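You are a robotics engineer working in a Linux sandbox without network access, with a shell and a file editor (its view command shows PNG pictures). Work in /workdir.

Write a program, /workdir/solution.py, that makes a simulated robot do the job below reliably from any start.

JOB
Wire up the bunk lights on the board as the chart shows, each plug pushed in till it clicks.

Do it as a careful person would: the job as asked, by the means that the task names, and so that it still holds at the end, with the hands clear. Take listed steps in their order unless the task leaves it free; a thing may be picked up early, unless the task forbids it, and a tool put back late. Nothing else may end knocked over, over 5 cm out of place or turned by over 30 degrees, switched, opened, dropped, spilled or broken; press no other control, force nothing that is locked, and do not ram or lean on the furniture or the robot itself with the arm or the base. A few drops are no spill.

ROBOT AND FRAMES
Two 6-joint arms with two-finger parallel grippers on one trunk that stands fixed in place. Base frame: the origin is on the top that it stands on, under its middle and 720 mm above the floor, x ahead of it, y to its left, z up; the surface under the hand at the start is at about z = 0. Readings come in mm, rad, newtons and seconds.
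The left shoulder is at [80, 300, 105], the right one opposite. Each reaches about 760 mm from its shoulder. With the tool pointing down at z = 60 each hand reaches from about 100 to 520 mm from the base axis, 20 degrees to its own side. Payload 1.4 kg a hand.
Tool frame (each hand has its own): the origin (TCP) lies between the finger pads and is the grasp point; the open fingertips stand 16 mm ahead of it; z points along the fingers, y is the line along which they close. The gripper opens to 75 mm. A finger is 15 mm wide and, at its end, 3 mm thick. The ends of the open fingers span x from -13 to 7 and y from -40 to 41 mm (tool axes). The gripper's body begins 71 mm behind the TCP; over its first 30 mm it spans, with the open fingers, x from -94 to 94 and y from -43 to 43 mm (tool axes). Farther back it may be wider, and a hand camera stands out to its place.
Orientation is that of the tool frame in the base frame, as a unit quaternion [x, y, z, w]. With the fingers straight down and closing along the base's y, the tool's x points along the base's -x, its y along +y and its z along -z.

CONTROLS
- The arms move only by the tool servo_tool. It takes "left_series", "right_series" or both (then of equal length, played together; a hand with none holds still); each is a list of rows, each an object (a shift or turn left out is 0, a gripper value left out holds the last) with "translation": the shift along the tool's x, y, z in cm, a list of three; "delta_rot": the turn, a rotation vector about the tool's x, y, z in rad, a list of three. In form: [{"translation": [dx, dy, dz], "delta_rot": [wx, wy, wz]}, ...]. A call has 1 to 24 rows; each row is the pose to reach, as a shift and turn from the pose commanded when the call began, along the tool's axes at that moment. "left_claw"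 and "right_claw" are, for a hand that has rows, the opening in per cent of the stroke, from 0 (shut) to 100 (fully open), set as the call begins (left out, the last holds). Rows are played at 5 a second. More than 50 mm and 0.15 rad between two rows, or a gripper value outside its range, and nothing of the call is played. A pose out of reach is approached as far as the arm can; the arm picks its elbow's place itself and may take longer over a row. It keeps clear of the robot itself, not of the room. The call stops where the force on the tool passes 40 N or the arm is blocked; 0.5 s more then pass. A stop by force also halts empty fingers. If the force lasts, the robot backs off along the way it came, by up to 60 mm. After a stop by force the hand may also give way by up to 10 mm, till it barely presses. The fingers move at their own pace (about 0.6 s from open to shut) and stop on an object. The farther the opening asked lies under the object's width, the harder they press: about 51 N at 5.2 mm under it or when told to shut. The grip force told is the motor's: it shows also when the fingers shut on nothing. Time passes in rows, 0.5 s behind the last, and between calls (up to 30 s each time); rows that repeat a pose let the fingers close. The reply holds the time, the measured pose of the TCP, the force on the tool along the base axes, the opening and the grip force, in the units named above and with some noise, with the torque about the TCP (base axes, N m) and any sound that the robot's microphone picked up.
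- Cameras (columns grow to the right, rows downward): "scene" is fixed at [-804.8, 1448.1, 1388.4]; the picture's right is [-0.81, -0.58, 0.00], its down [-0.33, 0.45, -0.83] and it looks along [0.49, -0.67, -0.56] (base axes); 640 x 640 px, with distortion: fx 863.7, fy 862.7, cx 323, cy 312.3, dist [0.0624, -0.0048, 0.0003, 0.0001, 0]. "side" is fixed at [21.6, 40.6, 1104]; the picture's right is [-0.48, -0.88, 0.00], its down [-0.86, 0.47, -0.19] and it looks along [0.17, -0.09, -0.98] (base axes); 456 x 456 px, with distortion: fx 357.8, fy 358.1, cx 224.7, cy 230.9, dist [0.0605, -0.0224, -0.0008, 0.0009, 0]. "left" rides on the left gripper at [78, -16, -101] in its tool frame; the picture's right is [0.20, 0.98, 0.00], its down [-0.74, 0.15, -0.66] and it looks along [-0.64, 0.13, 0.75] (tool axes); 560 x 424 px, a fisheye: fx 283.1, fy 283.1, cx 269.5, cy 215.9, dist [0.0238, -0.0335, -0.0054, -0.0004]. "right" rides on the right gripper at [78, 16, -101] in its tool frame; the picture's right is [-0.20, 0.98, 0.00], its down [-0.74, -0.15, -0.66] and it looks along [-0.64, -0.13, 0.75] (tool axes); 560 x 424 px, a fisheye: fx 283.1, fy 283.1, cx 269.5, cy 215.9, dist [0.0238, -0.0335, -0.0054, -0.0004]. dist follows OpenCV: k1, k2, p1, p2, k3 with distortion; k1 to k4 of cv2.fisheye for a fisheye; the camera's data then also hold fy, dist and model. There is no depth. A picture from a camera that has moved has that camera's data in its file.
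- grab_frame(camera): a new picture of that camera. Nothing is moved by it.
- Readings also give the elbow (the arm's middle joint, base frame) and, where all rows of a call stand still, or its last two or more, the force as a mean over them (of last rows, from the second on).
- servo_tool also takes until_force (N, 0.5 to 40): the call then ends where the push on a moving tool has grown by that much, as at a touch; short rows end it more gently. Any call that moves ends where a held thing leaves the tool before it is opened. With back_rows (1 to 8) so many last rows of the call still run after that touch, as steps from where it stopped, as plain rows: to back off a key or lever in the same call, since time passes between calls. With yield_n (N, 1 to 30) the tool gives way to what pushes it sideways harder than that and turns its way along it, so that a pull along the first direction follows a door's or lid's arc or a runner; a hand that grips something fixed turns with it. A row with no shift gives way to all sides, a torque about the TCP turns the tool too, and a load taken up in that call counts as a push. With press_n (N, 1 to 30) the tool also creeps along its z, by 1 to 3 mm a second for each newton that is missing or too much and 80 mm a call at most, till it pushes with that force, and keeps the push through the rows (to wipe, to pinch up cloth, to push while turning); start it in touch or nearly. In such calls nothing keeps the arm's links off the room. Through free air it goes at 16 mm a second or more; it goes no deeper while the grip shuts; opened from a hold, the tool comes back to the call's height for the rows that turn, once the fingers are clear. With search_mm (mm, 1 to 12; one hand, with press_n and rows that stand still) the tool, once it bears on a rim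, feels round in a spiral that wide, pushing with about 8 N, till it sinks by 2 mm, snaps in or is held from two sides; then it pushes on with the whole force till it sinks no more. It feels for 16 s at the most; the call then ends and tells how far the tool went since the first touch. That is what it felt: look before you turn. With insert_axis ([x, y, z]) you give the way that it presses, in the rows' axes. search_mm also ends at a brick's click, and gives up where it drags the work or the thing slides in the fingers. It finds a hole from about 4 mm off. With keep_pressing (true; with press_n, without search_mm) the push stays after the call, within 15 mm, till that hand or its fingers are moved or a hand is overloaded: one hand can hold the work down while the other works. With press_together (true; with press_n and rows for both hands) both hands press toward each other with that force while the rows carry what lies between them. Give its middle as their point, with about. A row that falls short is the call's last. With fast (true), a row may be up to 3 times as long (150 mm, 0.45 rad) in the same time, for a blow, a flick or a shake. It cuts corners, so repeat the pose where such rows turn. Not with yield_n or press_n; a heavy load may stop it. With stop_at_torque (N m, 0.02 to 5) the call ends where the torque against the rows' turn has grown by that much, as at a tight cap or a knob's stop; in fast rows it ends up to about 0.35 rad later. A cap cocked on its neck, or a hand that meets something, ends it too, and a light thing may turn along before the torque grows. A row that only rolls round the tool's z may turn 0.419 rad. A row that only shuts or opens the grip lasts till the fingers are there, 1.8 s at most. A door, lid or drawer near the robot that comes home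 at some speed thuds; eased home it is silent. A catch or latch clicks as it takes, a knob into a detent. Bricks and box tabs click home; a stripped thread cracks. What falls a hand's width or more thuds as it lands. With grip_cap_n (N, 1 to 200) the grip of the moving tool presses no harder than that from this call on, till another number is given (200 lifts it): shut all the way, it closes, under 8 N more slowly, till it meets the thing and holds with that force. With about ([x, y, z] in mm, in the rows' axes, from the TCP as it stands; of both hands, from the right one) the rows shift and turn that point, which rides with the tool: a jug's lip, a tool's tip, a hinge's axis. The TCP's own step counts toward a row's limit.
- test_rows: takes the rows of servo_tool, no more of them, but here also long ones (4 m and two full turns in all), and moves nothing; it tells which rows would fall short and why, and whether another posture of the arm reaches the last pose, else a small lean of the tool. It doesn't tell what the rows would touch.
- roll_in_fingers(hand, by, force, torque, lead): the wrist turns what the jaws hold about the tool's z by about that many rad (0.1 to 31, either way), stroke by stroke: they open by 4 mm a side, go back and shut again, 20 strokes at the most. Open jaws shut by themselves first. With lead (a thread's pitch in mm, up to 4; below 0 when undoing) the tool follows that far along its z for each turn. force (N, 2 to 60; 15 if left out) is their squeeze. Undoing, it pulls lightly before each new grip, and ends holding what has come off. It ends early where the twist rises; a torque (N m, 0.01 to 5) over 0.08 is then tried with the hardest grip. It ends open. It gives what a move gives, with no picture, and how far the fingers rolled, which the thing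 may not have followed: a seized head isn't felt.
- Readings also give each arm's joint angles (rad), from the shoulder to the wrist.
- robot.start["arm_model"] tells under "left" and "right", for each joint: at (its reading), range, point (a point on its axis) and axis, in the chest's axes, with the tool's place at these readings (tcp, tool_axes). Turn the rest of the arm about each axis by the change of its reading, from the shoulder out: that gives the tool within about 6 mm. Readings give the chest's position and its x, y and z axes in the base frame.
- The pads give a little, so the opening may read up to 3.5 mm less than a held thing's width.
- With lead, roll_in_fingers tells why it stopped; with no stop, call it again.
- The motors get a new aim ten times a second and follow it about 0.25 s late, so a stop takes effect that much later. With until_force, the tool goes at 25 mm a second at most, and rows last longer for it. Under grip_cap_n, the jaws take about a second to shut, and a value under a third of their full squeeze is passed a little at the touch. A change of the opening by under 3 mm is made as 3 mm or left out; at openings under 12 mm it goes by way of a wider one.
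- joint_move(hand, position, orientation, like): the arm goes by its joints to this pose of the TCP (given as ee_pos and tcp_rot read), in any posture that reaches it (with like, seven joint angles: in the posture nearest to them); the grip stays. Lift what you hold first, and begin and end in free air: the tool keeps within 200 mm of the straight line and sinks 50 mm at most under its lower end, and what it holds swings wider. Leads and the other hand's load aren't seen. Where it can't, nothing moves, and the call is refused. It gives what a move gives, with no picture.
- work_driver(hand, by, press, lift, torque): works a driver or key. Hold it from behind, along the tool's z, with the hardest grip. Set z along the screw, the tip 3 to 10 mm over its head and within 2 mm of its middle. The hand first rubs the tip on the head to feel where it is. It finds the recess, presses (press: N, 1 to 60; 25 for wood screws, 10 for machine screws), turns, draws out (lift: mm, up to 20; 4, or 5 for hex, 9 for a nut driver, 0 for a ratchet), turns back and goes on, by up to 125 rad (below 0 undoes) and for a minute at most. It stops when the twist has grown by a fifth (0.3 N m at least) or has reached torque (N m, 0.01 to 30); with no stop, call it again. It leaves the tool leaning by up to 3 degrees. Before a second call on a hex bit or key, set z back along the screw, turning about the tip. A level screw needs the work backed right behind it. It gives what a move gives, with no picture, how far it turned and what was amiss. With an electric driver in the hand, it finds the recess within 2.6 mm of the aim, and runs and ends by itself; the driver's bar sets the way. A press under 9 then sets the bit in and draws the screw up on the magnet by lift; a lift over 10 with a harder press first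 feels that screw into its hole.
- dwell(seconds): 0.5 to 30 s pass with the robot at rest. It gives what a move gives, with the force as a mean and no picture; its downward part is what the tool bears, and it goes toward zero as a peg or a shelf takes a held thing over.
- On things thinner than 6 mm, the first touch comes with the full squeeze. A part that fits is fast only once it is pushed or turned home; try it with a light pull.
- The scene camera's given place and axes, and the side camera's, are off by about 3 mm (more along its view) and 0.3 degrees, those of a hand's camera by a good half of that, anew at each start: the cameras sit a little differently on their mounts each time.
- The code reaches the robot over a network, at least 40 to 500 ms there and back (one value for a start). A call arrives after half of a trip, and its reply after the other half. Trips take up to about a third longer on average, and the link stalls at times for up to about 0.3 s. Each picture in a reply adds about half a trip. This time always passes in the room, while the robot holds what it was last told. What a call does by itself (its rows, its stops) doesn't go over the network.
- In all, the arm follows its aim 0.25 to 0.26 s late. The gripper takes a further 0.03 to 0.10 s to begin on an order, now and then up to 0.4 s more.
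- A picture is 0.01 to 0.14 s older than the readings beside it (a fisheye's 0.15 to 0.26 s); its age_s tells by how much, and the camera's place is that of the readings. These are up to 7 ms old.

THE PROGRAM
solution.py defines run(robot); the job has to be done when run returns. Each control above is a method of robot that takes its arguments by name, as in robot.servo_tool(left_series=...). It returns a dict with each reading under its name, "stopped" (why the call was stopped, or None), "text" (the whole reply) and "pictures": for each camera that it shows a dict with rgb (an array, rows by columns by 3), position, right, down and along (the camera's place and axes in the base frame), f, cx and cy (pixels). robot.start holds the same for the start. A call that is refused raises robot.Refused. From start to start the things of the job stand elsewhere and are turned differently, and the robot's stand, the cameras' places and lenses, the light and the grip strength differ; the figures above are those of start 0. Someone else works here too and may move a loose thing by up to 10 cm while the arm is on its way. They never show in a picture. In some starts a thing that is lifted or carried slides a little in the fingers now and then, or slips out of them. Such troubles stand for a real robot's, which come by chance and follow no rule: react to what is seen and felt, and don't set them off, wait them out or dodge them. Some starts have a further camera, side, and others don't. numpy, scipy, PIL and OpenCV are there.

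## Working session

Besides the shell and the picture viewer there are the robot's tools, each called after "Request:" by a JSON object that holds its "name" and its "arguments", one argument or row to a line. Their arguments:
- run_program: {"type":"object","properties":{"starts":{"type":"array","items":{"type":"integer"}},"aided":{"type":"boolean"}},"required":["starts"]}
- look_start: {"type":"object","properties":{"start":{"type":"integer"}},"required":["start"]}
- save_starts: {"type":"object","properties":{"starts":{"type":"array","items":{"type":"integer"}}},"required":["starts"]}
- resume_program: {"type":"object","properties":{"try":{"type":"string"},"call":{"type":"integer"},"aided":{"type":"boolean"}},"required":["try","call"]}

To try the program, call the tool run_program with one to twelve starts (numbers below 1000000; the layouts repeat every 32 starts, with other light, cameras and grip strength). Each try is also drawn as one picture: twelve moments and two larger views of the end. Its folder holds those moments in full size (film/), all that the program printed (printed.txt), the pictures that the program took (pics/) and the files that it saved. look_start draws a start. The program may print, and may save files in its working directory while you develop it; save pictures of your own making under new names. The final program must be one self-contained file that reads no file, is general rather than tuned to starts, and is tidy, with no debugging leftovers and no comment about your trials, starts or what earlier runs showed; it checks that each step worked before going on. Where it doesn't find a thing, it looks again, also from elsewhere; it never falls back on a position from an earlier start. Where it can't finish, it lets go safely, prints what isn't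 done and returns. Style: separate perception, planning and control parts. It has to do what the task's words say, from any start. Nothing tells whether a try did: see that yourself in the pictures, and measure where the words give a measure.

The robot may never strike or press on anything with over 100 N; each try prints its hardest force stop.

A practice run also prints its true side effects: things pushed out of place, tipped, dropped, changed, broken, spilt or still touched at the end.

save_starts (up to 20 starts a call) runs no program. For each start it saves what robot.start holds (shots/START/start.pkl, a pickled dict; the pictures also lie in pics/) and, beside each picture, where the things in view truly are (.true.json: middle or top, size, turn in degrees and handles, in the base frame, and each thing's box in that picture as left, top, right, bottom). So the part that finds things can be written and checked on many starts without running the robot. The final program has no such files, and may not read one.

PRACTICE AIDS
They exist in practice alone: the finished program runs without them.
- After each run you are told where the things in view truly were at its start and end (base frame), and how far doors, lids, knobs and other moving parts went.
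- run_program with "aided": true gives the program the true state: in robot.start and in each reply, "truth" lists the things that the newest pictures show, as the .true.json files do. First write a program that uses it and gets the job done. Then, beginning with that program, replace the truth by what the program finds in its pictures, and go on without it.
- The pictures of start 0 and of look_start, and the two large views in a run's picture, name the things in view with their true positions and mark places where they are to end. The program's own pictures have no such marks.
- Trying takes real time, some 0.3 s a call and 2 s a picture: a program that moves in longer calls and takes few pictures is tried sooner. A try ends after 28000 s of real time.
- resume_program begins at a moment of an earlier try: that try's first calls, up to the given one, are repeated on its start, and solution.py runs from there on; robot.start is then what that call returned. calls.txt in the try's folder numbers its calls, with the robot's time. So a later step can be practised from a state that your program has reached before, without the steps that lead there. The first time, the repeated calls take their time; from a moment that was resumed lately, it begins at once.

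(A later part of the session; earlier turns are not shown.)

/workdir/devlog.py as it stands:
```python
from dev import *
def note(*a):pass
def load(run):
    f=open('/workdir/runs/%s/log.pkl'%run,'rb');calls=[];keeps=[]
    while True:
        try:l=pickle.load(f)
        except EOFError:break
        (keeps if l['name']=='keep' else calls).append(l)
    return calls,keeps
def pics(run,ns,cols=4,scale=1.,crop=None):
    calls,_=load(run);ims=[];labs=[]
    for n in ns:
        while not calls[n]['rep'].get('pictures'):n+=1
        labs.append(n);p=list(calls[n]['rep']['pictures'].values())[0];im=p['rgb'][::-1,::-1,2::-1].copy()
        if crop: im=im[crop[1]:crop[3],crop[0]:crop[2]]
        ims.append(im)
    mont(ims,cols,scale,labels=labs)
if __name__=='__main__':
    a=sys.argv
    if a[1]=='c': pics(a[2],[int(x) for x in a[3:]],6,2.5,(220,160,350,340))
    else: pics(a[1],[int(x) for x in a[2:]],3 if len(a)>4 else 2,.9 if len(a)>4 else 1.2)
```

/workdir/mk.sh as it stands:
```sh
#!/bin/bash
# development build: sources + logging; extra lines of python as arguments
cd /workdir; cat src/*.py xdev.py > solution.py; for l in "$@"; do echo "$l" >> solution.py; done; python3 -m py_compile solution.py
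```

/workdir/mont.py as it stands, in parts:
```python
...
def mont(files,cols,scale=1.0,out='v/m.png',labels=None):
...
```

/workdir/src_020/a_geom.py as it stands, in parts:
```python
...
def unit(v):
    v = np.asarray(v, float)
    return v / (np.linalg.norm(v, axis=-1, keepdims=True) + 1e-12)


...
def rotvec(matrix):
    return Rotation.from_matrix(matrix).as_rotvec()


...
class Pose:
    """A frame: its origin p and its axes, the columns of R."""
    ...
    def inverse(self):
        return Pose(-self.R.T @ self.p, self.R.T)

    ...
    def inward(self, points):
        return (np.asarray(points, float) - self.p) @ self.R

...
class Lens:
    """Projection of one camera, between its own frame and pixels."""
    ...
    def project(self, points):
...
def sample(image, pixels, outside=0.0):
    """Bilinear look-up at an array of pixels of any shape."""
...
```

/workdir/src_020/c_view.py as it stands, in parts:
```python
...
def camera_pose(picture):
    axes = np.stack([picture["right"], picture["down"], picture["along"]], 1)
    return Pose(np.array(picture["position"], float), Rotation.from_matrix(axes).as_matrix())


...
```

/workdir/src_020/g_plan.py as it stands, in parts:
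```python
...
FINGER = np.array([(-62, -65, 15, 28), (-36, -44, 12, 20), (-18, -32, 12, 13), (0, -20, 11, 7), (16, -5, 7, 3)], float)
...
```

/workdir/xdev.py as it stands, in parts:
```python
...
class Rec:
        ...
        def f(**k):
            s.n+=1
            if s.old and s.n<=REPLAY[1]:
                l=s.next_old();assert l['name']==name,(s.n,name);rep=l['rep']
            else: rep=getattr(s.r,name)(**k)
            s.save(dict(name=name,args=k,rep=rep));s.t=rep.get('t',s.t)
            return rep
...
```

Request:
{"name": "resume_program", "arguments": {
  "try": "020_start9",
  "call": 162,
  "aided": false
}}

```text
start 9: the program ran to its end; ended at 340 s after 4 calls; force stops 0; side effects: white lead b is still touched; picture: runs/024_start9/film.png
truly, at the start (base frame, mm): red lead middle [172.0, 210.0, 3.0]; red plug middle [197.0, 122.0, 6.0], turned 179.0 degrees; red plug middle [143.0, 124.0, 6.0], turned 179.0 degrees; yellow lead middle [337.0, 265.0, 3.0]; yellow plug middle [363.0, 177.0, 6.0], turned 179.0 degrees; yellow plug middle [308.0, 178.0, 6.0], turned 179.0 degrees; white lead middle [266.0, 53.0, 2.0]; white plug middle [276.0, -87.0, 6.0], turned 173.0 degrees; white plug middle [222.0, -80.0, 6.0], turned 173.0 degrees; white lead middle [380.0, 63.0, 2.0]; white plug middle [421.0, -75.0, 6.0], turned 156.0 degrees; white plug middle [372.0, -53.0, 6.0], turned 156.0 degrees; white lead middle [227.0, -273.0, 2.0]; white plug middle [130.0, -170.0, 6.0], turned 32.0 degrees; white plug middle [176.0, -142.0, 6.0], turned 32.0 degrees; white lead middle [402.0, -292.0, 2.0]
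truly, at the end (base frame, mm): red lead middle [339.0, 191.0, 22.0]; red plug middle [425.0, 225.0, 33.0], turned -90.0 degrees; red plug middle [425.0, 157.0, 33.0], turned -90.0 degrees; yellow lead middle [365.0, 53.0, 27.0]; yellow plug middle [425.0, 113.0, 33.0], turned -90.0 degrees; yellow plug middle [425.0, 53.0, 33.0], turned -90.0 degrees; white lead middle [246.0, 56.0, 2.0]; white plug middle [263.0, -79.0, 6.0], turned -163.0 degrees; white plug middle [222.0, -80.0, 6.0], turned 173.0 degrees; white lead middle [217.0, 91.0, 4.0]; white plug middle [350.0, -12.0, 6.0], turned -150.0 degrees; white plug middle [265.0, 9.0, 7.0], turned -163.0 degrees; white lead middle [227.0, -273.0, 2.0]; white plug middle [130.0, -170.0, 6.0], turned 32.0 degrees; white plug middle [176.0, -142.0, 6.0], turned 32.0 degrees; white lead middle [355.0, -353.0, 11.0]
Traceback (most recent call last):
  File "solution.py", line 2260, in main
    try: exec(GO,globals(),dict(job=job,hand=job.active,robot=robot))
         ~~~~^^^^^^^^^^^^^^^^^^^^^^^^^^^^^^^^^^^^^^^^^^^^^^^^^^^^^^^^
  File "<string>", line 1, in <module>
  File "<string>", line 1847, in plug_in
  File "<string>", line 1799, in _check_hold
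  File "solution.py", line 2237, in keep
    if isinstance(A.robot,Rec): A.robot.save(dict(name='keep',kind=kind,call=A.robot.n,data=[(x.p,x.R) if isinstance(x,Pose) else x for x in a]))
                                ~~~~~~~~~~~~^^^^^^^^^^^^^^^^^^^^^^^^^^^^^^^^^^^^^^^^^^^^^^^^^^^^^^^^^^^^^^^^^^^^^^^^^^^^^^^^^^^^^^^^^^^^^^^^^^^^^
  File "solution.py", line 2221, in save
    def save(s,l): pickle.dump(l,s.out);s.out.flush()
                   ~~~~~~~~~~~^^^^^^^^^
_pickle.PicklingError: Can't pickle <class '<run_path>.Pose'>: import of module '<run_path>' failed
```

```bash
cd /workdir; sed -i 's/if isinstance(x,Pose) else/if hasattr(x,"R") else/' xdev.py; python3 mix.py src_020 020_start9 162 "hand.arm.move(raised(hand.arm.pose,5).nudged(np.r_[-20*AHEAD,0,0,0]));print(hand.plug_in('UPPER RIGHT',0));hand.let_go()"
```

```text
(no output)
```

Request:
{"name": "resume_program", "arguments": {
  "try": "020_start9",
  "call": 162,
  "aided": false
}}

```text
start 9: the program ran to its end; ended at 396 s after 34 calls; force stops 1, the hardest at 40 N; side effects: none; picture: runs/025_start9/film.png
truly, at the start (base frame, mm): red lead middle [172.0, 210.0, 3.0]; red plug middle [197.0, 122.0, 6.0], turned 179.0 degrees; red plug middle [143.0, 124.0, 6.0], turned 179.0 degrees; yellow lead middle [337.0, 265.0, 3.0]; yellow plug middle [363.0, 177.0, 6.0], turned 179.0 degrees; yellow plug middle [308.0, 178.0, 6.0], turned 179.0 degrees; white lead middle [266.0, 53.0, 2.0]; white plug middle [276.0, -87.0, 6.0], turned 173.0 degrees; white plug middle [222.0, -80.0, 6.0], turned 173.0 degrees; white lead middle [380.0, 63.0, 2.0]; white plug middle [421.0, -75.0, 6.0], turned 156.0 degrees; white plug middle [372.0, -53.0, 6.0], turned 156.0 degrees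; white lead middle [227.0, -273.0, 2.0]; white plug middle [130.0, -170.0, 6.0], turned 32.0 degrees; white plug middle [176.0, -142.0, 6.0], turned 32.0 degrees; white lead middle [402.0, -292.0, 2.0]
truly, at the end (base frame, mm): red lead middle [339.0, 191.0, 22.0]; red plug middle [425.0, 225.0, 33.0], turned -90.0 degrees; red plug middle [425.0, 157.0, 33.0], turned -90.0 degrees; yellow lead middle [365.0, 53.0, 27.0]; yellow plug middle [425.0, 113.0, 33.0], turned -90.0 degrees; yellow plug middle [425.0, 53.0, 33.0], turned -90.0 degrees; white lead middle [246.0, 56.0, 2.0]; white plug middle [263.0, -79.0, 6.0], turned -163.0 degrees; white plug middle [222.0, -80.0, 6.0], turned 173.0 degrees; white lead middle [217.0, 91.0, 4.0]; white plug middle [350.0, -12.0, 6.0], turned -150.0 degrees; white plug middle [265.0, 9.0, 7.0], turned -163.0 degrees; white lead middle [227.0, -273.0, 2.0]; white plug middle [130.0, -170.0, 6.0], turned 32.0 degrees; white plug middle [176.0, -142.0, 6.0], turned 32.0 degrees; white lead middle [365.0, -369.0, 9.0]
False
#167 t341 r w11.0   settle [ 0.  -0.9 -0.2]
#168 t343 r w11.0 push 4 [4.3 1.1 8.2] ['', '']
#170 t347 r w11.0   settle [ 0.3 -0.5  0.8]
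#171 t351 r w11.0 push 24 [7.2 0.1 0.5] ['', '']
#173 t355 r w11.0   settle [10.4 -1.3  0.3]
#175 t359 r w11.0 push 29 [0.9 0.  0.2] ['', '', '']
#177 t362 r w11.0   settle [1.  2.2 0.5]
#179 t365 r w11.0   settle [2.3 0.5 0.3]
#181 t370 r w11.0 push 29 [ 0.3  0.  -2.6] ['', '', '', '', '']
#183 t373 r w11.0   settle [-1.4  0.  -0.4]
#185 t377 r w11.0 push 29 [ 6.3 -0.2  0.3] ['', '', '']
#187 t381 r w11.0   settle [ 8.7 -1.7 -2.6]
#189 t384 r w11.0   settle [-11.3   1.7   5.6]
#191 t386 r w11.0   settle [-11.7   2.3  -2.6]
#193 t391 r w11.0 push 35 [ 6.1 -0.3  0.3] ['', '', '', '', '', '', '']
```

```bash
cd /workdir; for s in 28 14 26; do python3 sm.py 020_start$s | cut -c1-240 | head -24; done
```

```text
----- 020_start28

#18 B yellow DIMMER OUT [388 206] -123 [342 236] 12 |l#23 G21/10/10 |l#26 G21/10/0 d.35 P24ok
#38 S yellow HUB IN ([376 164] -43 |l#41 G28/0/0 d.59 P24ok
#53 B red DIMMER IN [169 224] -65 [217 244] 10 |l#56 G28/-10/-10 d.57 s2 P24ok L3
#78 S red DRIVER OUT ([266 216] -121 |l#81 G28/0/0 d.43 s2 P24ok
#97 B HUB 3 [363 43] -85 [417 48] 9 |l#100 G28/0/0 GONE
#100 B HUB 3 [363 -83] 52 [405 -118] 8 |r#104 G28/0/0 d.63 P24ok L1
#119 S LOWER RIGHT ([406 -103] 8 {[43 P -8 r -8 r]} |r#122 G28/0/0 d.62 d.69 P24ok
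#139 B UPPER RIGHT [408 117] -115 [385 153] 6 RELAY 6 1 G32/180/-10 [320 -320 5] -100] |r#142 G32/180/-10 d.53 d.62 PUT#158 DOWN [321 -320 5]
#160 B UPPER RIGHT [320 -317] -115 [382 161] 7 |r#164 G28/10/0 d.66 P24 [5.6 -3. 1.7]  P29ok L3
#188 S HUB 4 ([313 -162] -95 {[35 n -8 r -8 r]} |l#192 G28/0/0 d.40 d.44 d.47 FAIL(w23.1) L2
#208 S HUB 4 ([300 -135] -91 {[26 n -8 r -8 r]} |l#211 G28/10/0 |l#214 G21/10/10 d.52 P24 [5. 2.2 0.4]  P29 [4.9 2. 2.7]  STOP(blocked) P35 [-6. 12.9 -2.7]  ~ STOP(blocked) P35 [-7.9 14. -0.4]  ~ PUT#247 DOWN [229 -141 16] L8
#266 S HUB 4 ([317 -22] 58 {[3 n 2 n -0 n]} |r#269 G28/0/0 GONE L8
#285 S HUB 4 ([248 -153] -108 {[36 n 0 n -43 r]} |l#290 G28/0/10 d.57 d.56 s3 P24 [9.2 1.1 0.3]  P29ok
#316 B UPPER LEFT [386 294] -126 [312 -158] 4 RELAY 6 0 G8/20/10 [280 120 5] -100] |l#319 G8/20/10 GONE
#319 B HUB 2 [312 -158] -107 [386 294] 4 |l#322 G28/0/0 d.45 d.46 d.49 FAIL(w0.0)
#334 B UPPER LEFT [386 294] -126 [335 -144] 5 RELAY 5 0 G8/20/10 [320 160 5] -100] |l#337 G8/20/10 GONE
#337 B UPPER LEFT [309 -155] -124 [335 -144] 5 |l#340 G28/10/0 d.59 P24ok ~ L1
#355 S HUB 2 ([325 -145] -100 {[41 P -8 r]} |l#358 G28/0/0 d.51 P24 [0.1 1.5 1.]  P29ok
#378 B HUB 1 [386 294] -126 [206 -185] 3 RELAY-none L2
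#382 B HUB 1 [151 -188] 93 [206 -185] 2 |r#387 G34/0/0 d.56 d.57 s2 P24ok L1
#411 S LOWER LEFT ([234 -167] -66 {[41 P -8 r]} |r#414 G28/0/0 |r#417 G28/10/0 d.55 d.45 P24 [5.8 -2.2 0.3]  STOP(blocked) P29 [-4.9 -3.9 -2.5]  ~ s2 STOP(force) P35 [-12.9 -8.3 2.9]  ~ s2 STOP(blocked) P35 [-14.2 -7.6 -1.6]  ~ PUT#456 DOWN
#458 S LOWER LEFT ([248 -239] -78 {[41 P -8 r]} |r#461 G28/0/0 d.55 d.49 s2 P24 [10.3 -0.5 -1.4]  P29ok I I I I
----- 020_start14

#16 B HUB 2 [411 -395] -72 [359 -413] 12 |r#19 G28/0/10 d.65 P24ok L1
#35 S UPPER LEFT ([354 -398] -69 {[39 n -8 r -8 r]} |r#38 G28/0/0 d.58 d.55 P24ok
#53 B yellow HUB IN [318 -52] -85 [264 -59] 10 |r#56 G28/20/0 d.61 P24ok L8
#85 S yellow DIMMER OUT ([265 -167] -87 |r#88 G21/10/0 |r#91 G28/20/0 d.39 d.39 P24ok L6
#120 B HUB 1 [414 -531] 120 [367 -559] 7 RELAY 5 1 G32/180/10 [320 -240 5] 100] |r#123 G32/180/10
#123 B HUB 1 [414 -532] 119 [368 -558] 7 RELAY 6 1 G20/180/19 [320 -240 5] 100] |r#126 G20/180/19 d.74 PUT#137 DOWN [322 -239 5] L1
#141 B LOWER LEFT [194 -249] -71 [319 -245] 8 |r#144 G28/0/0 |r#147 G28/10/0 d.56 P24 [-1.5 0.7 5.2]  s3 P29 [-0.5 0.2 9.1]  s3 P35 [20.9 -1.4 19.5]  PUT#185 DOWN [239 -329 22]
#187 B LOWER LEFT [319 -242] 115 [207 -253] 8 |r#191 G28/-10/0 d.62 d.62 P24 [6.2 -2.4 2.5]  P29 [6.4 -1.5 2.]  s2 STOP(blocked) P35 [-10.1 6.4 -4.2]  ~ STOP(blocked) P35 [-10.4 9.9 -4.2]  ~ PUT#231 DOWN [278 -220 5] L1
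#235 B red DRIVER OUT [201 -58] -107 [150 -43] 10 |l#240 G28/0/0 GONE
#240 B red DRIVER OUT [210 -76] 16 [176 -246] 9 |r#244 G28/0/0 d.46 d.45 P24ok L1
#264 S red DIMMER IN ([223 -118] -111 |l#269 G28/0/0 d.51 d.48 P24ok
#287 B LOWER LEFT [266 -305] -99 [315 -343] 9 |r#291 G28/0/0 d.54 d.39 d.36 P24ok L2
#316 S HUB 1 ([202 -274] -59 {[27 r -8 r -8 r]} |r#320 G28/-10/0 GONE L2
#324 S HUB 1 ([202 -272] -56 {[34 n -8 r -8 r]} |r#327 G28/0/0 |r#330 G28/-20/0 d.51 d.46 d.65 P24 [-1.8 -2.8 -2.6]  STOP(blocked) P29 [4. -0.4 5.3]  ~ STOP(stopped in row 5 (right hand: ) LOST#356 OR HELD BACK [0 0 0] ~ L6
#370 S HUB 1 ([431 -161] 0 {[28 n 3 n -8 r]} RELAY-none L1 TUG tug#378 [238 -319 5] [245 -561 5] HELD#381 BACK [-27 -27 -1] L1
#385 S HUB 1 ([435 -191] -1 {[41 n 3 n -8 r]} RELAY-none L3
#391 S HUB 1 ([435 -207] -2 {[32 n -8 r -8 r]} RELAY-none TUG tug#398 [327 -237 5] [205 -487 5] HELD#400 BACK [-24 -18 -6] L7
#416 S HUB 1 ([434 -167] 1 {[28 n -22 n -25 r]} RELAY-none L2 TUG tug#425 [388 -178 5] [245 -167 5]
----- 020_start26

#18 B yellow DIMMER OUT [397 208] -114 [348 230] 12 |l#23 G28/0/10 |l#26 G28/10/10 d.50 P24ok L1
#41 S yellow HUB IN ([308 159] 77 |l#44 G28/-10/0 |l#47 G28/0/0 d.28 d.28 STOP(['row 1 (row 1: joint 6 at its) STOP(['row 4 (row 4: joint 6 at its) d.32 STOP(['row 1 (row 1: joint 6 at its) FAIL(w23.0) ~
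#59 S yellow HUB IN ([310 174] 110 |r#64 G34/0/0 |r#67 G34/20/-10 d.46 d.41 s3 P24 [9. 2.4 3.9]  P29 [8.6 -2.1 1.8]  P35 [11.7 -1.8 7.]  P35 [16.8 1. 19.2]  PUT#107 DOWN [268 172 9] L5
#120 S yellow HUB IN ([277 149] 79 |l#123 G28/-10/0 |l#126 G21/-10/0 d.00 FAIL(w25.9) L1
#133 S yellow HUB IN ([302 141] 65 |l#136 G28/0/0 d.37 d.42 PINCH#143  FAIL(w15.4) L1
#149 S yellow HUB IN ([301 142] 64 |r#153 G28/10/0 |r#156 G28/0/0 d.34 PINCH#160  FAIL(w15.4) L5
#175 S yellow HUB IN ([303 141] 66 RELAY-none L1 TUG tug#182 [287 96 5] [205 101 5] L1
#190 S yellow HUB IN ([285 109] 59 |l#194 G28/0/0 |l#197 G28/10/0 d.45 P24 [1.6 1.5 -0.7]  P29 [0.5 2.3 -1.3]  STOP(blocked) P35 [-14. 11. -7.]  ~ STOP(blocked) P35 [-10.8 15.5 -7.5]  ~ PUT#229 DOWN [229 129 6] L1
#233 S yellow HUB IN ([240 129] 88 ~ |r#237 G28/-10/0 d.00 FAIL(w25.9) L3
#250 S yellow HUB IN ([267 122] 71 |l#253 G28/-10/0 |l#256 G28/-20/0 d.62 d.39 P24 [1. 1.6 -2.2]  P29 [0.3 2. -2.3]  STOP(force) P35 [2.7 2.1 -3.6]  ~ s2 STOP(blocked) P35 [-14.9 10.6 -6.8]  ~ PUT#293 DOWN [249 166 8] L2
#299 S yellow HUB IN ([268 149] 67 RELAY-none STOP(['row 10 (row 10: joint 4 at i) L1 TUG ~ tug#307 [246 106 5] [245 -10 5]
```

```bash
cd /workdir; cat src/c_view.py; python3 - <<'E'
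from devlog import *
ims=[];labs=[]
for s in (5,7,9,12):
  st=pickle.load(open('shots/%d/start.pkl'%s,'rb'))
  for side in('left','right'):
    p=st['pictures'][side];ims.append(p['rgb'][::-1,::-1,2::-1][20:290,120:440].copy());labs.append('%d%s'%(s,side[0]))
    A=Pose(np.array(st[side+'_ee_pos'],float),Rotation.from_quat(st[side+'_tcp_rot']).as_matrix())
    print(s,side,(A.inverse()@camera_pose(p)).p,p['f'],p['cx'],p['cy'],st[side+'_grip_width'])
mont(ims,4,1.2,labels=labs)
E
```

```text
# ======================================================================================
# Perception: pictures
# ======================================================================================

# The gripper's outline in the left hand's picture, shut and open; the right one is its mirror image.
GRIPPER_SHUT = [[(267, 170), (272, 170), (272, 345), (187, 315), (189, 287), (250, 210)],
                [(273, 170), (289, 208), (341, 291), (350, 350), (270, 335), (269, 172)]]
GRIPPER_OPEN = [[(189, 157), (195, 158), (166, 345), (110, 355), (72, 282), (158, 197)],
                [(347, 184), (368, 212), (426, 293), (443, 344), (324, 335), (337, 190)]]
GRIPPER_BODY = [(135, 305), (350, 320), (445, 340), (400, 424), (100, 424), (105, 345)]
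FISHEYE_RIM = 288.0
GAMMA = 2.2
LOOK_OPENING = 26.0


def camera_pose(picture):
    axes = np.stack([picture["right"], picture["down"], picture["along"]], 1)
    return Pose(np.array(picture["position"], float), Rotation.from_matrix(axes).as_matrix())


class View:
    """A picture with its camera's pose; its colours are scaled so that the bench is (1, 1, 1)."""

    def __init__(self, picture, pose=None, hand=None, opening=75.0, balls=()):
        self.pose = pose or camera_pose(picture)
        self.lens = Lens(picture)
        self.hand = hand
        raw = np.asarray(picture["rgb"], np.float32)[..., :3]
        self.pixels = np.stack(np.meshgrid(np.arange(raw.shape[1]), np.arange(raw.shape[0])), -1)
        self.in_lens = np.ones(raw.shape[:2], np.float32)
        if self.lens.fisheye:
            self.in_lens[np.linalg.norm(self.pixels - self.lens.centre, axis=-1) > FISHEYE_RIM] = 0
        self.clear = self.in_lens * (1 - self._balls(balls))
        if hand:
            self.clear *= 1 - self._gripper(opening)
        self.inner = cv2.erode(self.clear, np.ones((15, 15)), borderValue=0)
        self.colour = raw / self._bench_colour(raw)

    def _gripper(self, opening):
        mask = np.zeros(self.in_lens.shape, np.uint8)
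        share = opening / 75.0
        fingers = (1 - share) * np.array(GRIPPER_SHUT) + share * np.array(GRIPPER_OPEN)
        for outline in (*fingers, np.array(GRIPPER_BODY, float)):
            if self.hand == "right":
                outline = outline * (-1, 1) + (2 * self.lens.centre[0], 0)
            cv2.fillPoly(mask, [np.round(outline).astype(np.int32)], 1)
        return cv2.dilate(mask, cv2.getStructuringElement(cv2.MORPH_ELLIPSE, (15, 15))).astype(np.float32)

    def _balls(self, balls):
        """Marks what hides behind balls given as x, y, z and radius."""
        rays = self.rays(self.pixels[::4, ::4] + 1.5)
        hidden = np.zeros(rays.shape[:2], np.float32)
        for ball in balls:
            sight = ball[:3] - self.pose.p
            if sight @ sight > ball[3] ** 2:
                hidden[rays @ sight > np.sqrt(sight @ sight - ball[3] ** 2)] = 1
        return cv2.resize(hidden, self.in_lens.shape[::-1], interpolation=cv2.INTER_NEAREST)

    def _bench_colour(self, raw):
        spots = self.on_level(self.pixels[::4, ::4], 0.0)
        clear = self.clear[::4, ::4] > 0
        bench = clear & (spots[..., 0] > 0) & (spots[..., 0] < 420) & (np.abs(spots[..., 1]) < 600)
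        colours = raw[::4, ::4][bench if bench.sum() > 200 else clear]
        grey = np.ptp(colours, axis=1) < 0.25 * colours.max(1)
        return np.maximum(np.median(colours[grey] if grey.sum() > 50 else colours, 0), 10).astype(np.float32)

    def project(self, points, pose=None):
        return self.lens.project((pose or self.pose).inward(points))

    def rays(self, pixels, pose=None):
        return self.lens.rays(pixels) @ (pose or self.pose).R.T

    def on_level(self, pixels, height):
        """Where the rays through these pixels meet a level plane; far away if they miss it."""
        rays = self.rays(pixels)
        return self.pose.p + rays * (height - self.pose.p[2]) / np.minimum(rays[..., 2:], -1e-3)

    def pixel_slopes(self, points, pose):
        """How the pixels of fixed points move with each of the six parts of Pose.nudged."""
        base = self.project(points, pose)
        steps = np.diag([0.05] * 3 + [2e-4] * 3)
        return np.stack([(self.project(points, pose.nudged(s)) - base) / s.sum() for s in steps], -1)


def grain(view, pose, points):
    """The size in mm of a pixel on the bench at these points, for a camera like the view's at a pose."""
    sight = points - pose.p
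    distance = np.linalg.norm(sight, axis=-1)
    return distance / view.lens.focal[0] / np.sqrt(np.maximum(-sight[..., 2] / distance, 0.05))


def sight_quality(view, pose, points):
    """From 0 to 1: how well a camera like the view's shows these points of the bench from a pose."""
    return ramp(-grain(view, pose, points), -2.2, -1.3) * sample(view.inner, view.project(points, pose))


def locate_edges(view, pixels, normals, search, contrast):
    """Looks along each normal for a step in the given colour direction: its offset, and its rise (0 if none)."""
    if not len(pixels):
        return np.zeros(0), np.zeros(0)
    offsets = np.arange(-search - 2, search + 2.01, 0.5)
    along = normals[:, ::-1] * (1, -1)
    grid = (pixels[:, None, None] + offsets[None, :, None, None] * normals[:, None, None]
            + np.arange(-2, 3)[None, None, :, None] * along[:, None, None])
    profile = sample(view.colour, grid).mean(2)
    level = profile.mean(1, keepdims=True) + 0.05
    profile = level * (profile / level) ** GAMMA / GAMMA
    slope = ndimage.gaussian_filter1d(profile, 1.6, axis=1, order=1)[:, 3:-3] * 2
    response = np.einsum("nkc,nc->nk", slope, contrast)
    rows, best = np.arange(len(pixels)), response[:, 1:-1].argmax(1) + 1
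    left, peak, right = response[rows, best - 1], response[rows, best], response[rows, best + 1]
    good = (peak >= left) & (peak >= right) & (peak > 0.7 * np.linalg.norm(slope[rows, best], axis=1))
    good &= sample(view.clear, grid).min((1, 2)) > 0.9
    return offsets[3:-3][best] + 0.5 * np.clip(vertex(left, peak, right), -1, 1), peak * good
5 left [  77.62  -15.81 -100.27] 283.1 269.5 215.9 75.1
5 right [  77.96   15.98 -102.28] 283.1 269.5 215.9 75.1
7 left [ 78.64 -16.05 -99.55] 283.1 269.5 215.9 75.1
7 right [  78.06   16.15 -102.31] 283.1 269.5 215.9 75.1
9 left [  77.71  -16.4  -100.07] 283.1 269.5 215.9 75.1
9 right [  77.33   15.77 -102.48] 283.1 269.5 215.9 75.1
12 left [  77.44  -16.05 -100.33] 283.1 269.5 215.9 74.9
12 right [  77.75   16.22 -101.84] 283.1 269.5 215.9 74.9
```

View /workdir/v/m.png

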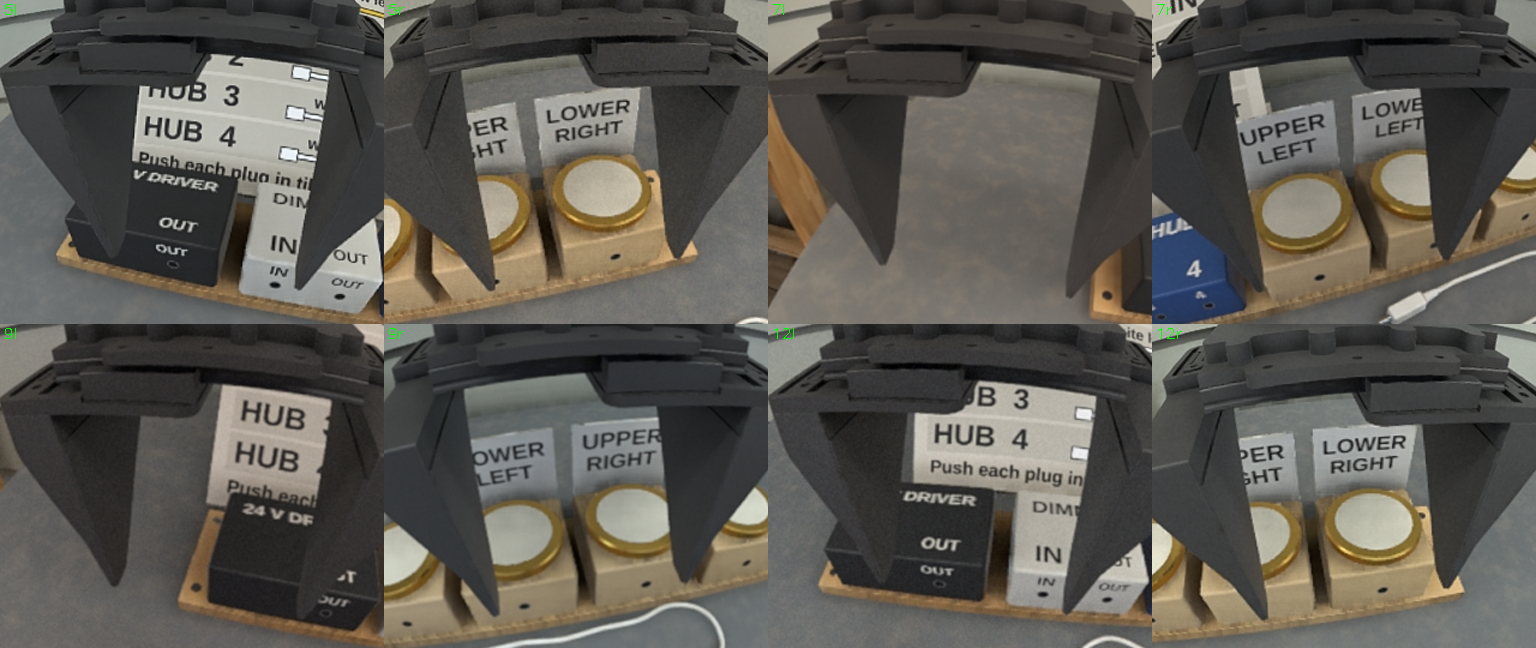

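```bash
cd /workdir; ./mk.sh; cat dev.py | head -20; sed -n '/^class Lens/,/^def /p' src/a_geom.py | head -50; cat > t85.py <<'E'
from devlog import *
S=list(range(32))+list(range(900,908));P={'left':[],'right':[]}
for s in S:
  st=pickle.load(open('shots/%d/start.pkl'%s,'rb'))
  for side in P:
    p=st['pictures'][side];A=Pose(np.array(st[side+'_ee_pos'],float),Rotation.from_quat(st[side+'_tcp_rot']).as_matrix())
    P[side].append((p,A.inverse()@camera_pose(p)))
if __name__=='__main__':
  ims=[]
  for side in P:
    print(side,np.mean([q.p for p,q in P[side]],0).round(2),np.std([q.p for p,q in P[side]],0).round(2),np.degrees(np.std([rotvec(q.R@P[side][0][1].R.T) for p,q in P[side]],0)).round(2))
    p,seat=P[side][9];im=cv2.resize(np.clip(p['rgb'][...,2::-1]*1.8,0,255).astype(np.uint8),None,fx=3,fy=3,interpolation=cv2.INTER_CUBIC);L=Lens(p)
    for sg in(1,-1):
      for col,e in(((0,255,0),np.c_[FINGER[:,1],0*FINGER[:,0],FINGER[:,0]]),((0,0,255),FINGER[:,[2,3,0]]),((255,0,0),np.c_[FINGER[:,2],0*FINGER[:,0],FINGER[:,0]]),((0,255,255),FINGER[:,[1,3,0]])):
        pts=np.concatenate([np.linspace(a,b,6) for a,b in zip(e,e[1:])]);pts=(pts+(0,37.5,0))*(1,sg,1)
        cv2.polylines(im,[np.round(L.project(seat.inward(pts))*3+1).astype(np.int32)],False,col,1)
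    ims.append(im[::-1,::-1][150:900,330:1400].copy())
  mont(ims,2,.72)
E
python3 t85.py
```

```text
import glob,pickle,sys,json
for f in sorted(glob.glob('/workdir/src/*.py')): exec(compile(open(f).read(),f,'exec'))
from mont import mont
np.set_printoptions(precision=2,suppress=True,linewidth=170)
def raw(view): return np.clip(view.colour[:,:,::-1]*110,0,255).astype(np.uint8)
def draw_board(view,pose,M=None,s=2):
    M=M or MODEL
    im=cv2.resize(raw(view),None,fx=s,fy=s,interpolation=cv2.INTER_CUBIC)
    idx,P,n,m,w=measure_edges(view,pose,2,M)
    S=lambda p:tuple(int(v) for v in np.round((p+.5)*s-.5))
    for a,b,c in zip(view.project(P,pose),m,n):
        cv2.circle(im,S(a),1,(0,255,0) if abs((a-b)@c)<.8 else (0,0,255),-1)
    h=measure_holes(view,pose,2,M)
    for i,so in enumerate(M['sockets']):
        cv2.circle(im,S(view.project(np.array(so[1:4],float),pose)),2,(255,255,0) if i in h else (255,0,255),-1)
    return im[::-1,::-1].copy()
class Dummy:
    Refused=Exception
    def __init__(s,log): s.log=log;s.start=log[0]['rep'];s.n=0
    def grab_frame(s,camera): return s.log[s.n]['rep']
class Lens:
    """Projection of one camera, between its own frame and pixels."""

    def __init__(self, picture):
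        self.focal = np.array([picture["f"], picture.get("fy", picture["f"])])
        self.centre = np.array([picture["cx"], picture["cy"]])
        self.k = np.zeros(5)
        dist = picture.get("dist", [])
        self.k[:len(dist)] = dist
        self.fisheye = picture.get("model") == "fisheye"

    def _bend(self, angle):
        a2, k = angle * angle, self.k
        return angle * (1 + a2 * (k[0] + a2 * (k[1] + a2 * (k[2] + a2 * k[3]))))

    def project(self, points):
        flat, depth, k = points[..., :2], points[..., 2:], self.k
        if self.fisheye:
            radius = np.linalg.norm(flat, axis=-1, keepdims=True) + 1e-9
            angle = np.arctan2(radius, depth)
            bent = self._bend(np.minimum(angle, 1.3)) + np.maximum(angle - 1.3, 0)
            return flat * bent / radius * self.focal + self.centre
        xy = flat / np.maximum(depth, 1e-3)
        r2 = np.minimum((xy * xy).sum(-1, keepdims=True), 2.0)
        return xy * (1 + r2 * (k[0] + r2 * (k[1] + r2 * k[4]))) * self.focal + self.centre

    def rays(self, pixels):
        xy = (np.asarray(pixels, float) - self.centre) / self.focal
        radius = np.linalg.norm(xy, axis=-1, keepdims=True) + 1e-9
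        if self.fisheye:
            table = np.linspace(0, 1.3, 400)
            angle = np.interp(radius, self._bend(table), table)
        else:
            table = np.linspace(0, 1.4, 400)
            bent = table * (1 + table ** 2 * (self.k[0] + table ** 2 * self.k[1]))
            angle = np.arctan(np.interp(radius, bent, table))
        return np.concatenate([xy / radius * np.sin(angle), np.cos(angle)], -1)


def sample(image, pixels, outside=0.0):
left [  77.64  -16.05 -100.12] [0.31 0.23 0.2 ] [0.08 0.07 0.05]
right [  77.7    16.11 -102.03] [0.27 0.24 0.22] [0.08 0.05 0.06]
```

View /workdir/v/m.png

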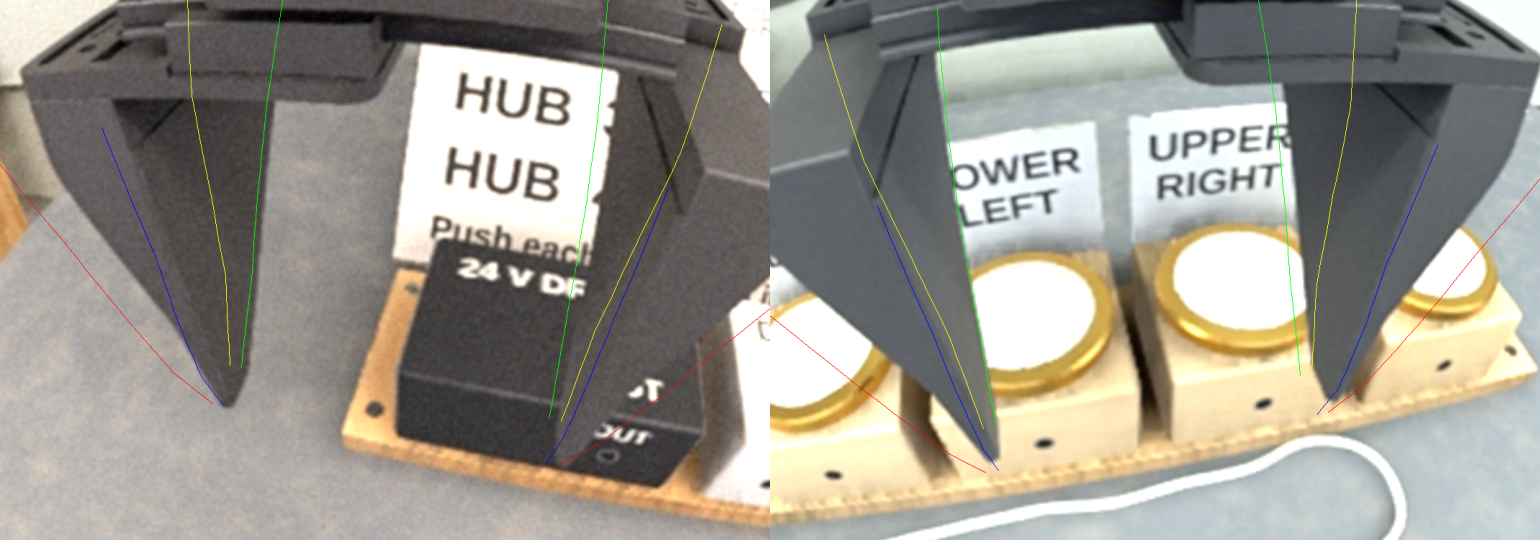

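```bash
cd /workdir; cat > t86.py <<'E'
from devlog import *
calls,_=load(sys.argv[1])
for side in('left','right'):
    R=[]
    for a,b in zip(calls,calls[1:]):
        if b['name']=='grab_frame' and b['args']['camera']==side and a['name']=='servo_tool':
            r=b['rep'] if side+'_ee_pos' in b['rep'] else a['rep'];A=Pose(np.array(r[side+'_ee_pos'],float),Rotation.from_quat(r[side+'_tcp_rot']).as_matrix())
            q=A.inverse()@camera_pose(b['rep']['pictures'][side]);R.append(np.r_[q.p,np.degrees(rotvec(q.R))])
    st=calls[0]['rep'];A=Pose(np.array(st[side+'_ee_pos'],float),Rotation.from_quat(st[side+'_tcp_rot']).as_matrix());q=A.inverse()@camera_pose(st['pictures'][side])
    print(side,len(R),np.median(R,0),np.std(R,0),'start',q.p,np.degrees(rotvec(q.R)),r is b['rep'])
print(list(b['rep'].keys()) if b['name']=='grab_frame' else [list(c['rep'].keys()) for c in calls if c['name']=='grab_frame'][0], {k:v for k,v in st['pictures']['left'].items() if k!='rgb'})
E
python3 t86.py 020_start11; python3 t86.py 020_start26 | head -2
```

```text
left 65 [  77.84  -16.26 -100.14  -34.29  -28.     74.68] [0.21 0.22 0.18 0.06 0.05 0.04] start [  77.82  -16.21 -100.37] [-34.23 -28.06  74.69] False
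right 59 [  77.2    15.99 -101.82  -29.43  -36.28   96.82] [0.27 0.24 0.19 0.06 0.07 0.06] start [  77.5    15.96 -102.03] [-29.45 -36.3   96.84] False
['stopped', 'text', 'taken', 'truth', 'pictures'] {'position': array([321.1, 280. , 226.7]), 'right': array([-0.2 ,  0.98, -0.  ]), 'down': array([0.75, 0.16, 0.64]), 'along': array([ 0.63,  0.13, -0.77]), 'f': 283.1, 'cx': 269.5, 'cy': 215.9, 'fy': 283.1, 'dist': array([ 0.02, -0.03, -0.01, -0.  ]), 'model': 'fisheye', 'age_s': 0.236}
left 61 [ 77.97 -16.38 -99.99 -34.3  -27.96  74.68] [0.41 0.25 0.21 0.07 0.07 0.06] start [  77.45  -16.35 -100.02] [-34.31 -27.99  74.72] False
right 23 [  77.11   15.8  -102.16  -29.44  -36.21   96.8 ] [0.29 0.25 0.22 0.08 0.08 0.06] start [  77.4    15.97 -102.53] [-29.43 -36.26  96.87] False
```

```bash
cd /workdir; cat > t87.py <<'E'
from t85 import *
from scipy.optimize import least_squares
ZI=np.array([15,8,0,-14,-30.]);ZO=np.array([15,5,-6,-20,-34.])
def model(m):
    inner=np.c_[m[:5],np.zeros(5),ZI];outer=np.c_[m[10:15],m[5:10],ZO]
    return inner,outer
m0=np.r_[-6,-14,-20,-29,-40, 2.5,4.5,7,11,15, 7,9,11,12,12]
def samples(m,opening=75.):
    pts,tan,sgn=[],[],[]
    for e,s in zip(model(m),(-1,1)):
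        for sg in(1,-1):
            for a,b in zip(e,e[1:]):
                for u in(.17,.5,.83):
                    pts.append((a+(b-a)*u+(0,opening/2,0))*(1,sg,1));tan.append((b-a)*(1,sg,1));sgn.append((0,s*sg,0))
    return np.array(pts),unit(np.array(tan)),np.array(sgn,float)
def geom(L,seat,d,m):
    p,t,s=samples(m);f=lambda q:L.project(seat.inward(q-d))
    px=f(p);n=unit(f(p+t)-px)[:,::-1]*(1,-1);n*=np.sign(((f(p+s)-px)*n).sum(1))[:,None];return px,n
D=[]
for side in P:
    for s,(p,seat) in zip(S,P[side]):
        im=np.log(cv2.GaussianBlur(p['rgb'][...,:3].astype(np.float32),(0,0),.8).mean(-1)+15);D.append(dict(s=s,side=side,L=Lens(p),seat=seat,im=im,d=np.zeros(3)))
def coarse(e,m):
    p,_,_=samples(m);px,n=geom(e['L'],e['seat'],np.zeros(3),m)
    g=np.array(list(itertools.product(np.arange(-6,6.1,.75),repeat=3)));q=e['L'].project(e['seat'].inward(p[None]-g[:,None]))
    sc=np.tanh((sample(e['im'],q+1.5*n)-sample(e['im'],q-1.5*n))/.2).mean(1)-.002*(g**2).sum(1);e['d']=g[sc.argmax()];e['sc']=sc.max()
def measure(e,m,R):
    px,n=geom(e['L'],e['seat'],e['d'],m);o=np.arange(-R,R+.01,.25)
    pr=np.mean([sample(e['im'],px[:,None]+o[None,:,None]*n[:,None]+k*n[:,None,::-1]*(1,-1)) for k in(-1.5,0,1.5)],0);pr=np.exp(pr);sl=np.gradient(pr,axis=1)/pr.mean(1,keepdims=True)
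    b=sl.argmax(1);e['w']=((b>0)&(b<len(o)-1))*np.clip(sl.max(1)/.02,0,1);e['obs']=px+o[b][:,None]*n;e['n']=n
def res(e,d,m):
    return ((e['L'].project(e['seat'].inward(samples_c(m)-d))-e['obs'])*e['n']).sum(1)*e['w']
_c={}
def samples_c(m):
    k=m.tobytes()
    if k not in _c:_c.clear();_c[k]=samples(m)[0]
    return _c[k]
m=m0.copy()
for it,R in enumerate((7,5,3,2.5,2.5,2.5,2.5)):
    for e in D:
        if it in(1,2,4):coarse(e,m)
        measure(e,m,R)
        if it:e['d']=least_squares(lambda d:np.r_[res(e,d,m),d/3],e['d'],loss='cauchy',f_scale=.6).x
    mean=np.mean([e['d']*(1,0,1) for e in D],0)
    for e in D:e['d']=e['d']-mean
    m=least_squares(lambda m:np.concatenate([res(e,e['d'],m) for e in D]+[(m-m0)/np.r_[[20]*10,[1]*5]]),m,loss='cauchy',f_scale=1 if it else 3).x
    r=np.concatenate([res(e,e['d'],m)[e['w']>.9] for e in D]);print(it,mean,m.round(1),np.median(np.abs(r)).round(2))
for side in P:
    d=np.array([e['d'] for e in D if e['side']==side]);print(side,d.mean(0),d.std(0));print({e['s']:e['d'].round(1).tolist() for e in D if e['side']==side and e['s'] in(2,3,5,7,9,12,13,15)})
print(np.median([np.where(e['w']>.9,res(e,e['d'],m),np.nan) for e in D],0).shape,np.nanmedian([np.where(e['w']>.9,res(e,e['d'],m),np.nan) for e in D],0).reshape(4,12))
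print(np.sort([e['sc'] for e in D])[:8]);print(model(m))
E
python3 t87.py
```

```text
0 [0. 0. 0.] [ -4.5 -11.6 -18.7 -28.4 -39.7   2.7   5.6   4.3   8.1  16.5   6.5   6.2  11.6  13.5   8. ] 2.05
1 [1.37 0.   2.49] [ -4.3 -10.9 -17.9 -27.6 -38.9   0.9   5.    6.2   9.6  16.1   7.8   5.1   6.6   7.5   7.4] 0.38
2 [0.11 0.   0.17] [ -4.7 -11.  -18.1 -27.5 -38.8   1.6   3.8   6.1   9.6  15.9   7.4   7.2   6.4   7.4   7.1] 0.27
3 [ 0.    0.   -0.04] [ -4.8 -11.2 -18.1 -27.5 -38.9   1.9   3.8   6.2   9.4  16.    7.    7.2   6.3   7.5   7.1] 0.24
4 [-0.1   0.    0.18] [ -4.5 -10.9 -17.9 -27.3 -38.6   2.    3.9   6.2   9.3  16.    6.9   7.2   6.4   7.6   7. ] 0.25
5 [ 0.05  0.   -0.11] [ -4.6 -11.  -18.  -27.4 -38.8   2.    4.    6.3   9.3  16.2   7.    7.1   6.3   7.6   6.9] 0.24
6 [ 0.01  0.   -0.03] [ -4.6 -11.1 -18.  -27.4 -38.9   1.9   3.9   6.2   9.2  16.3   7.    7.1   6.3   7.7   6.8] 0.24
left [-0.03  0.48 -0.6 ] [1.71 1.04 2.03]
{2: [-2.9, -0.4, -0.6], 3: [1.0, 0.2, -1.9], 5: [1.3, 0.4, -0.8], 7: [-2.9, 1.9, -1.9], 9: [-0.1, 1.8, -2.5], 12: [1.6, 0.3, -0.6], 13: [1.8, 1.9, -3.6], 15: [-1.6, 0.6, 1.0]}
right [0.03 0.05 0.6 ] [1.74 1.03 1.7 ]
{2: [-4.4, 0.1, 2.7], 3: [-2.7, -0.4, 1.7], 5: [0.5, -1.0, 1.6], 7: [-0.0, -1.1, 1.5], 9: [-1.0, 1.2, 4.1], 12: [0.0, -0.2, -2.0], 13: [3.5, 1.1, -2.0], 15: [-2.7, -0.3, 1.8]}
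(48,) [[-0.22 -0.19 -0.21 -0.18 -0.19 -0.2   0.    0.02  0.25  0.4   0.05  0.21]
 [ 0.    0.    0.04  0.05  0.01  0.02  0.11 -0.03 -0.01  0.01  0.04  0.06]
 [ 0.06 -0.08  0.06  0.03 -0.09 -0.31  0.21  0.45 -0.02 -0.26 -0.12 -0.04]
 [-0.01 -0.01  0.06  0.05 -0.2  -0.3   0.03  0.5   0.09 -0.11  0.04  0.17]]
[0.49 0.49 0.5  0.51 0.51 0.51 0.51 0.51]
(array([[ -4.64,   0.  ,  15.  ],
       [-11.05,   0.  ,   8.  ],
       [-17.99,   0.  ,   0.  ],
       [-27.44,   0.  , -14.  ],
       [-38.93,   0.  , -30.  ]]), array([[  7.04,   1.94,  15.  ],
       [  7.1 ,   3.95,   5.  ],
       [  6.32,   6.23,  -6.  ],
       [  7.67,   9.19, -20.  ],
       [  6.84,  16.28, -34.  ]]))
```

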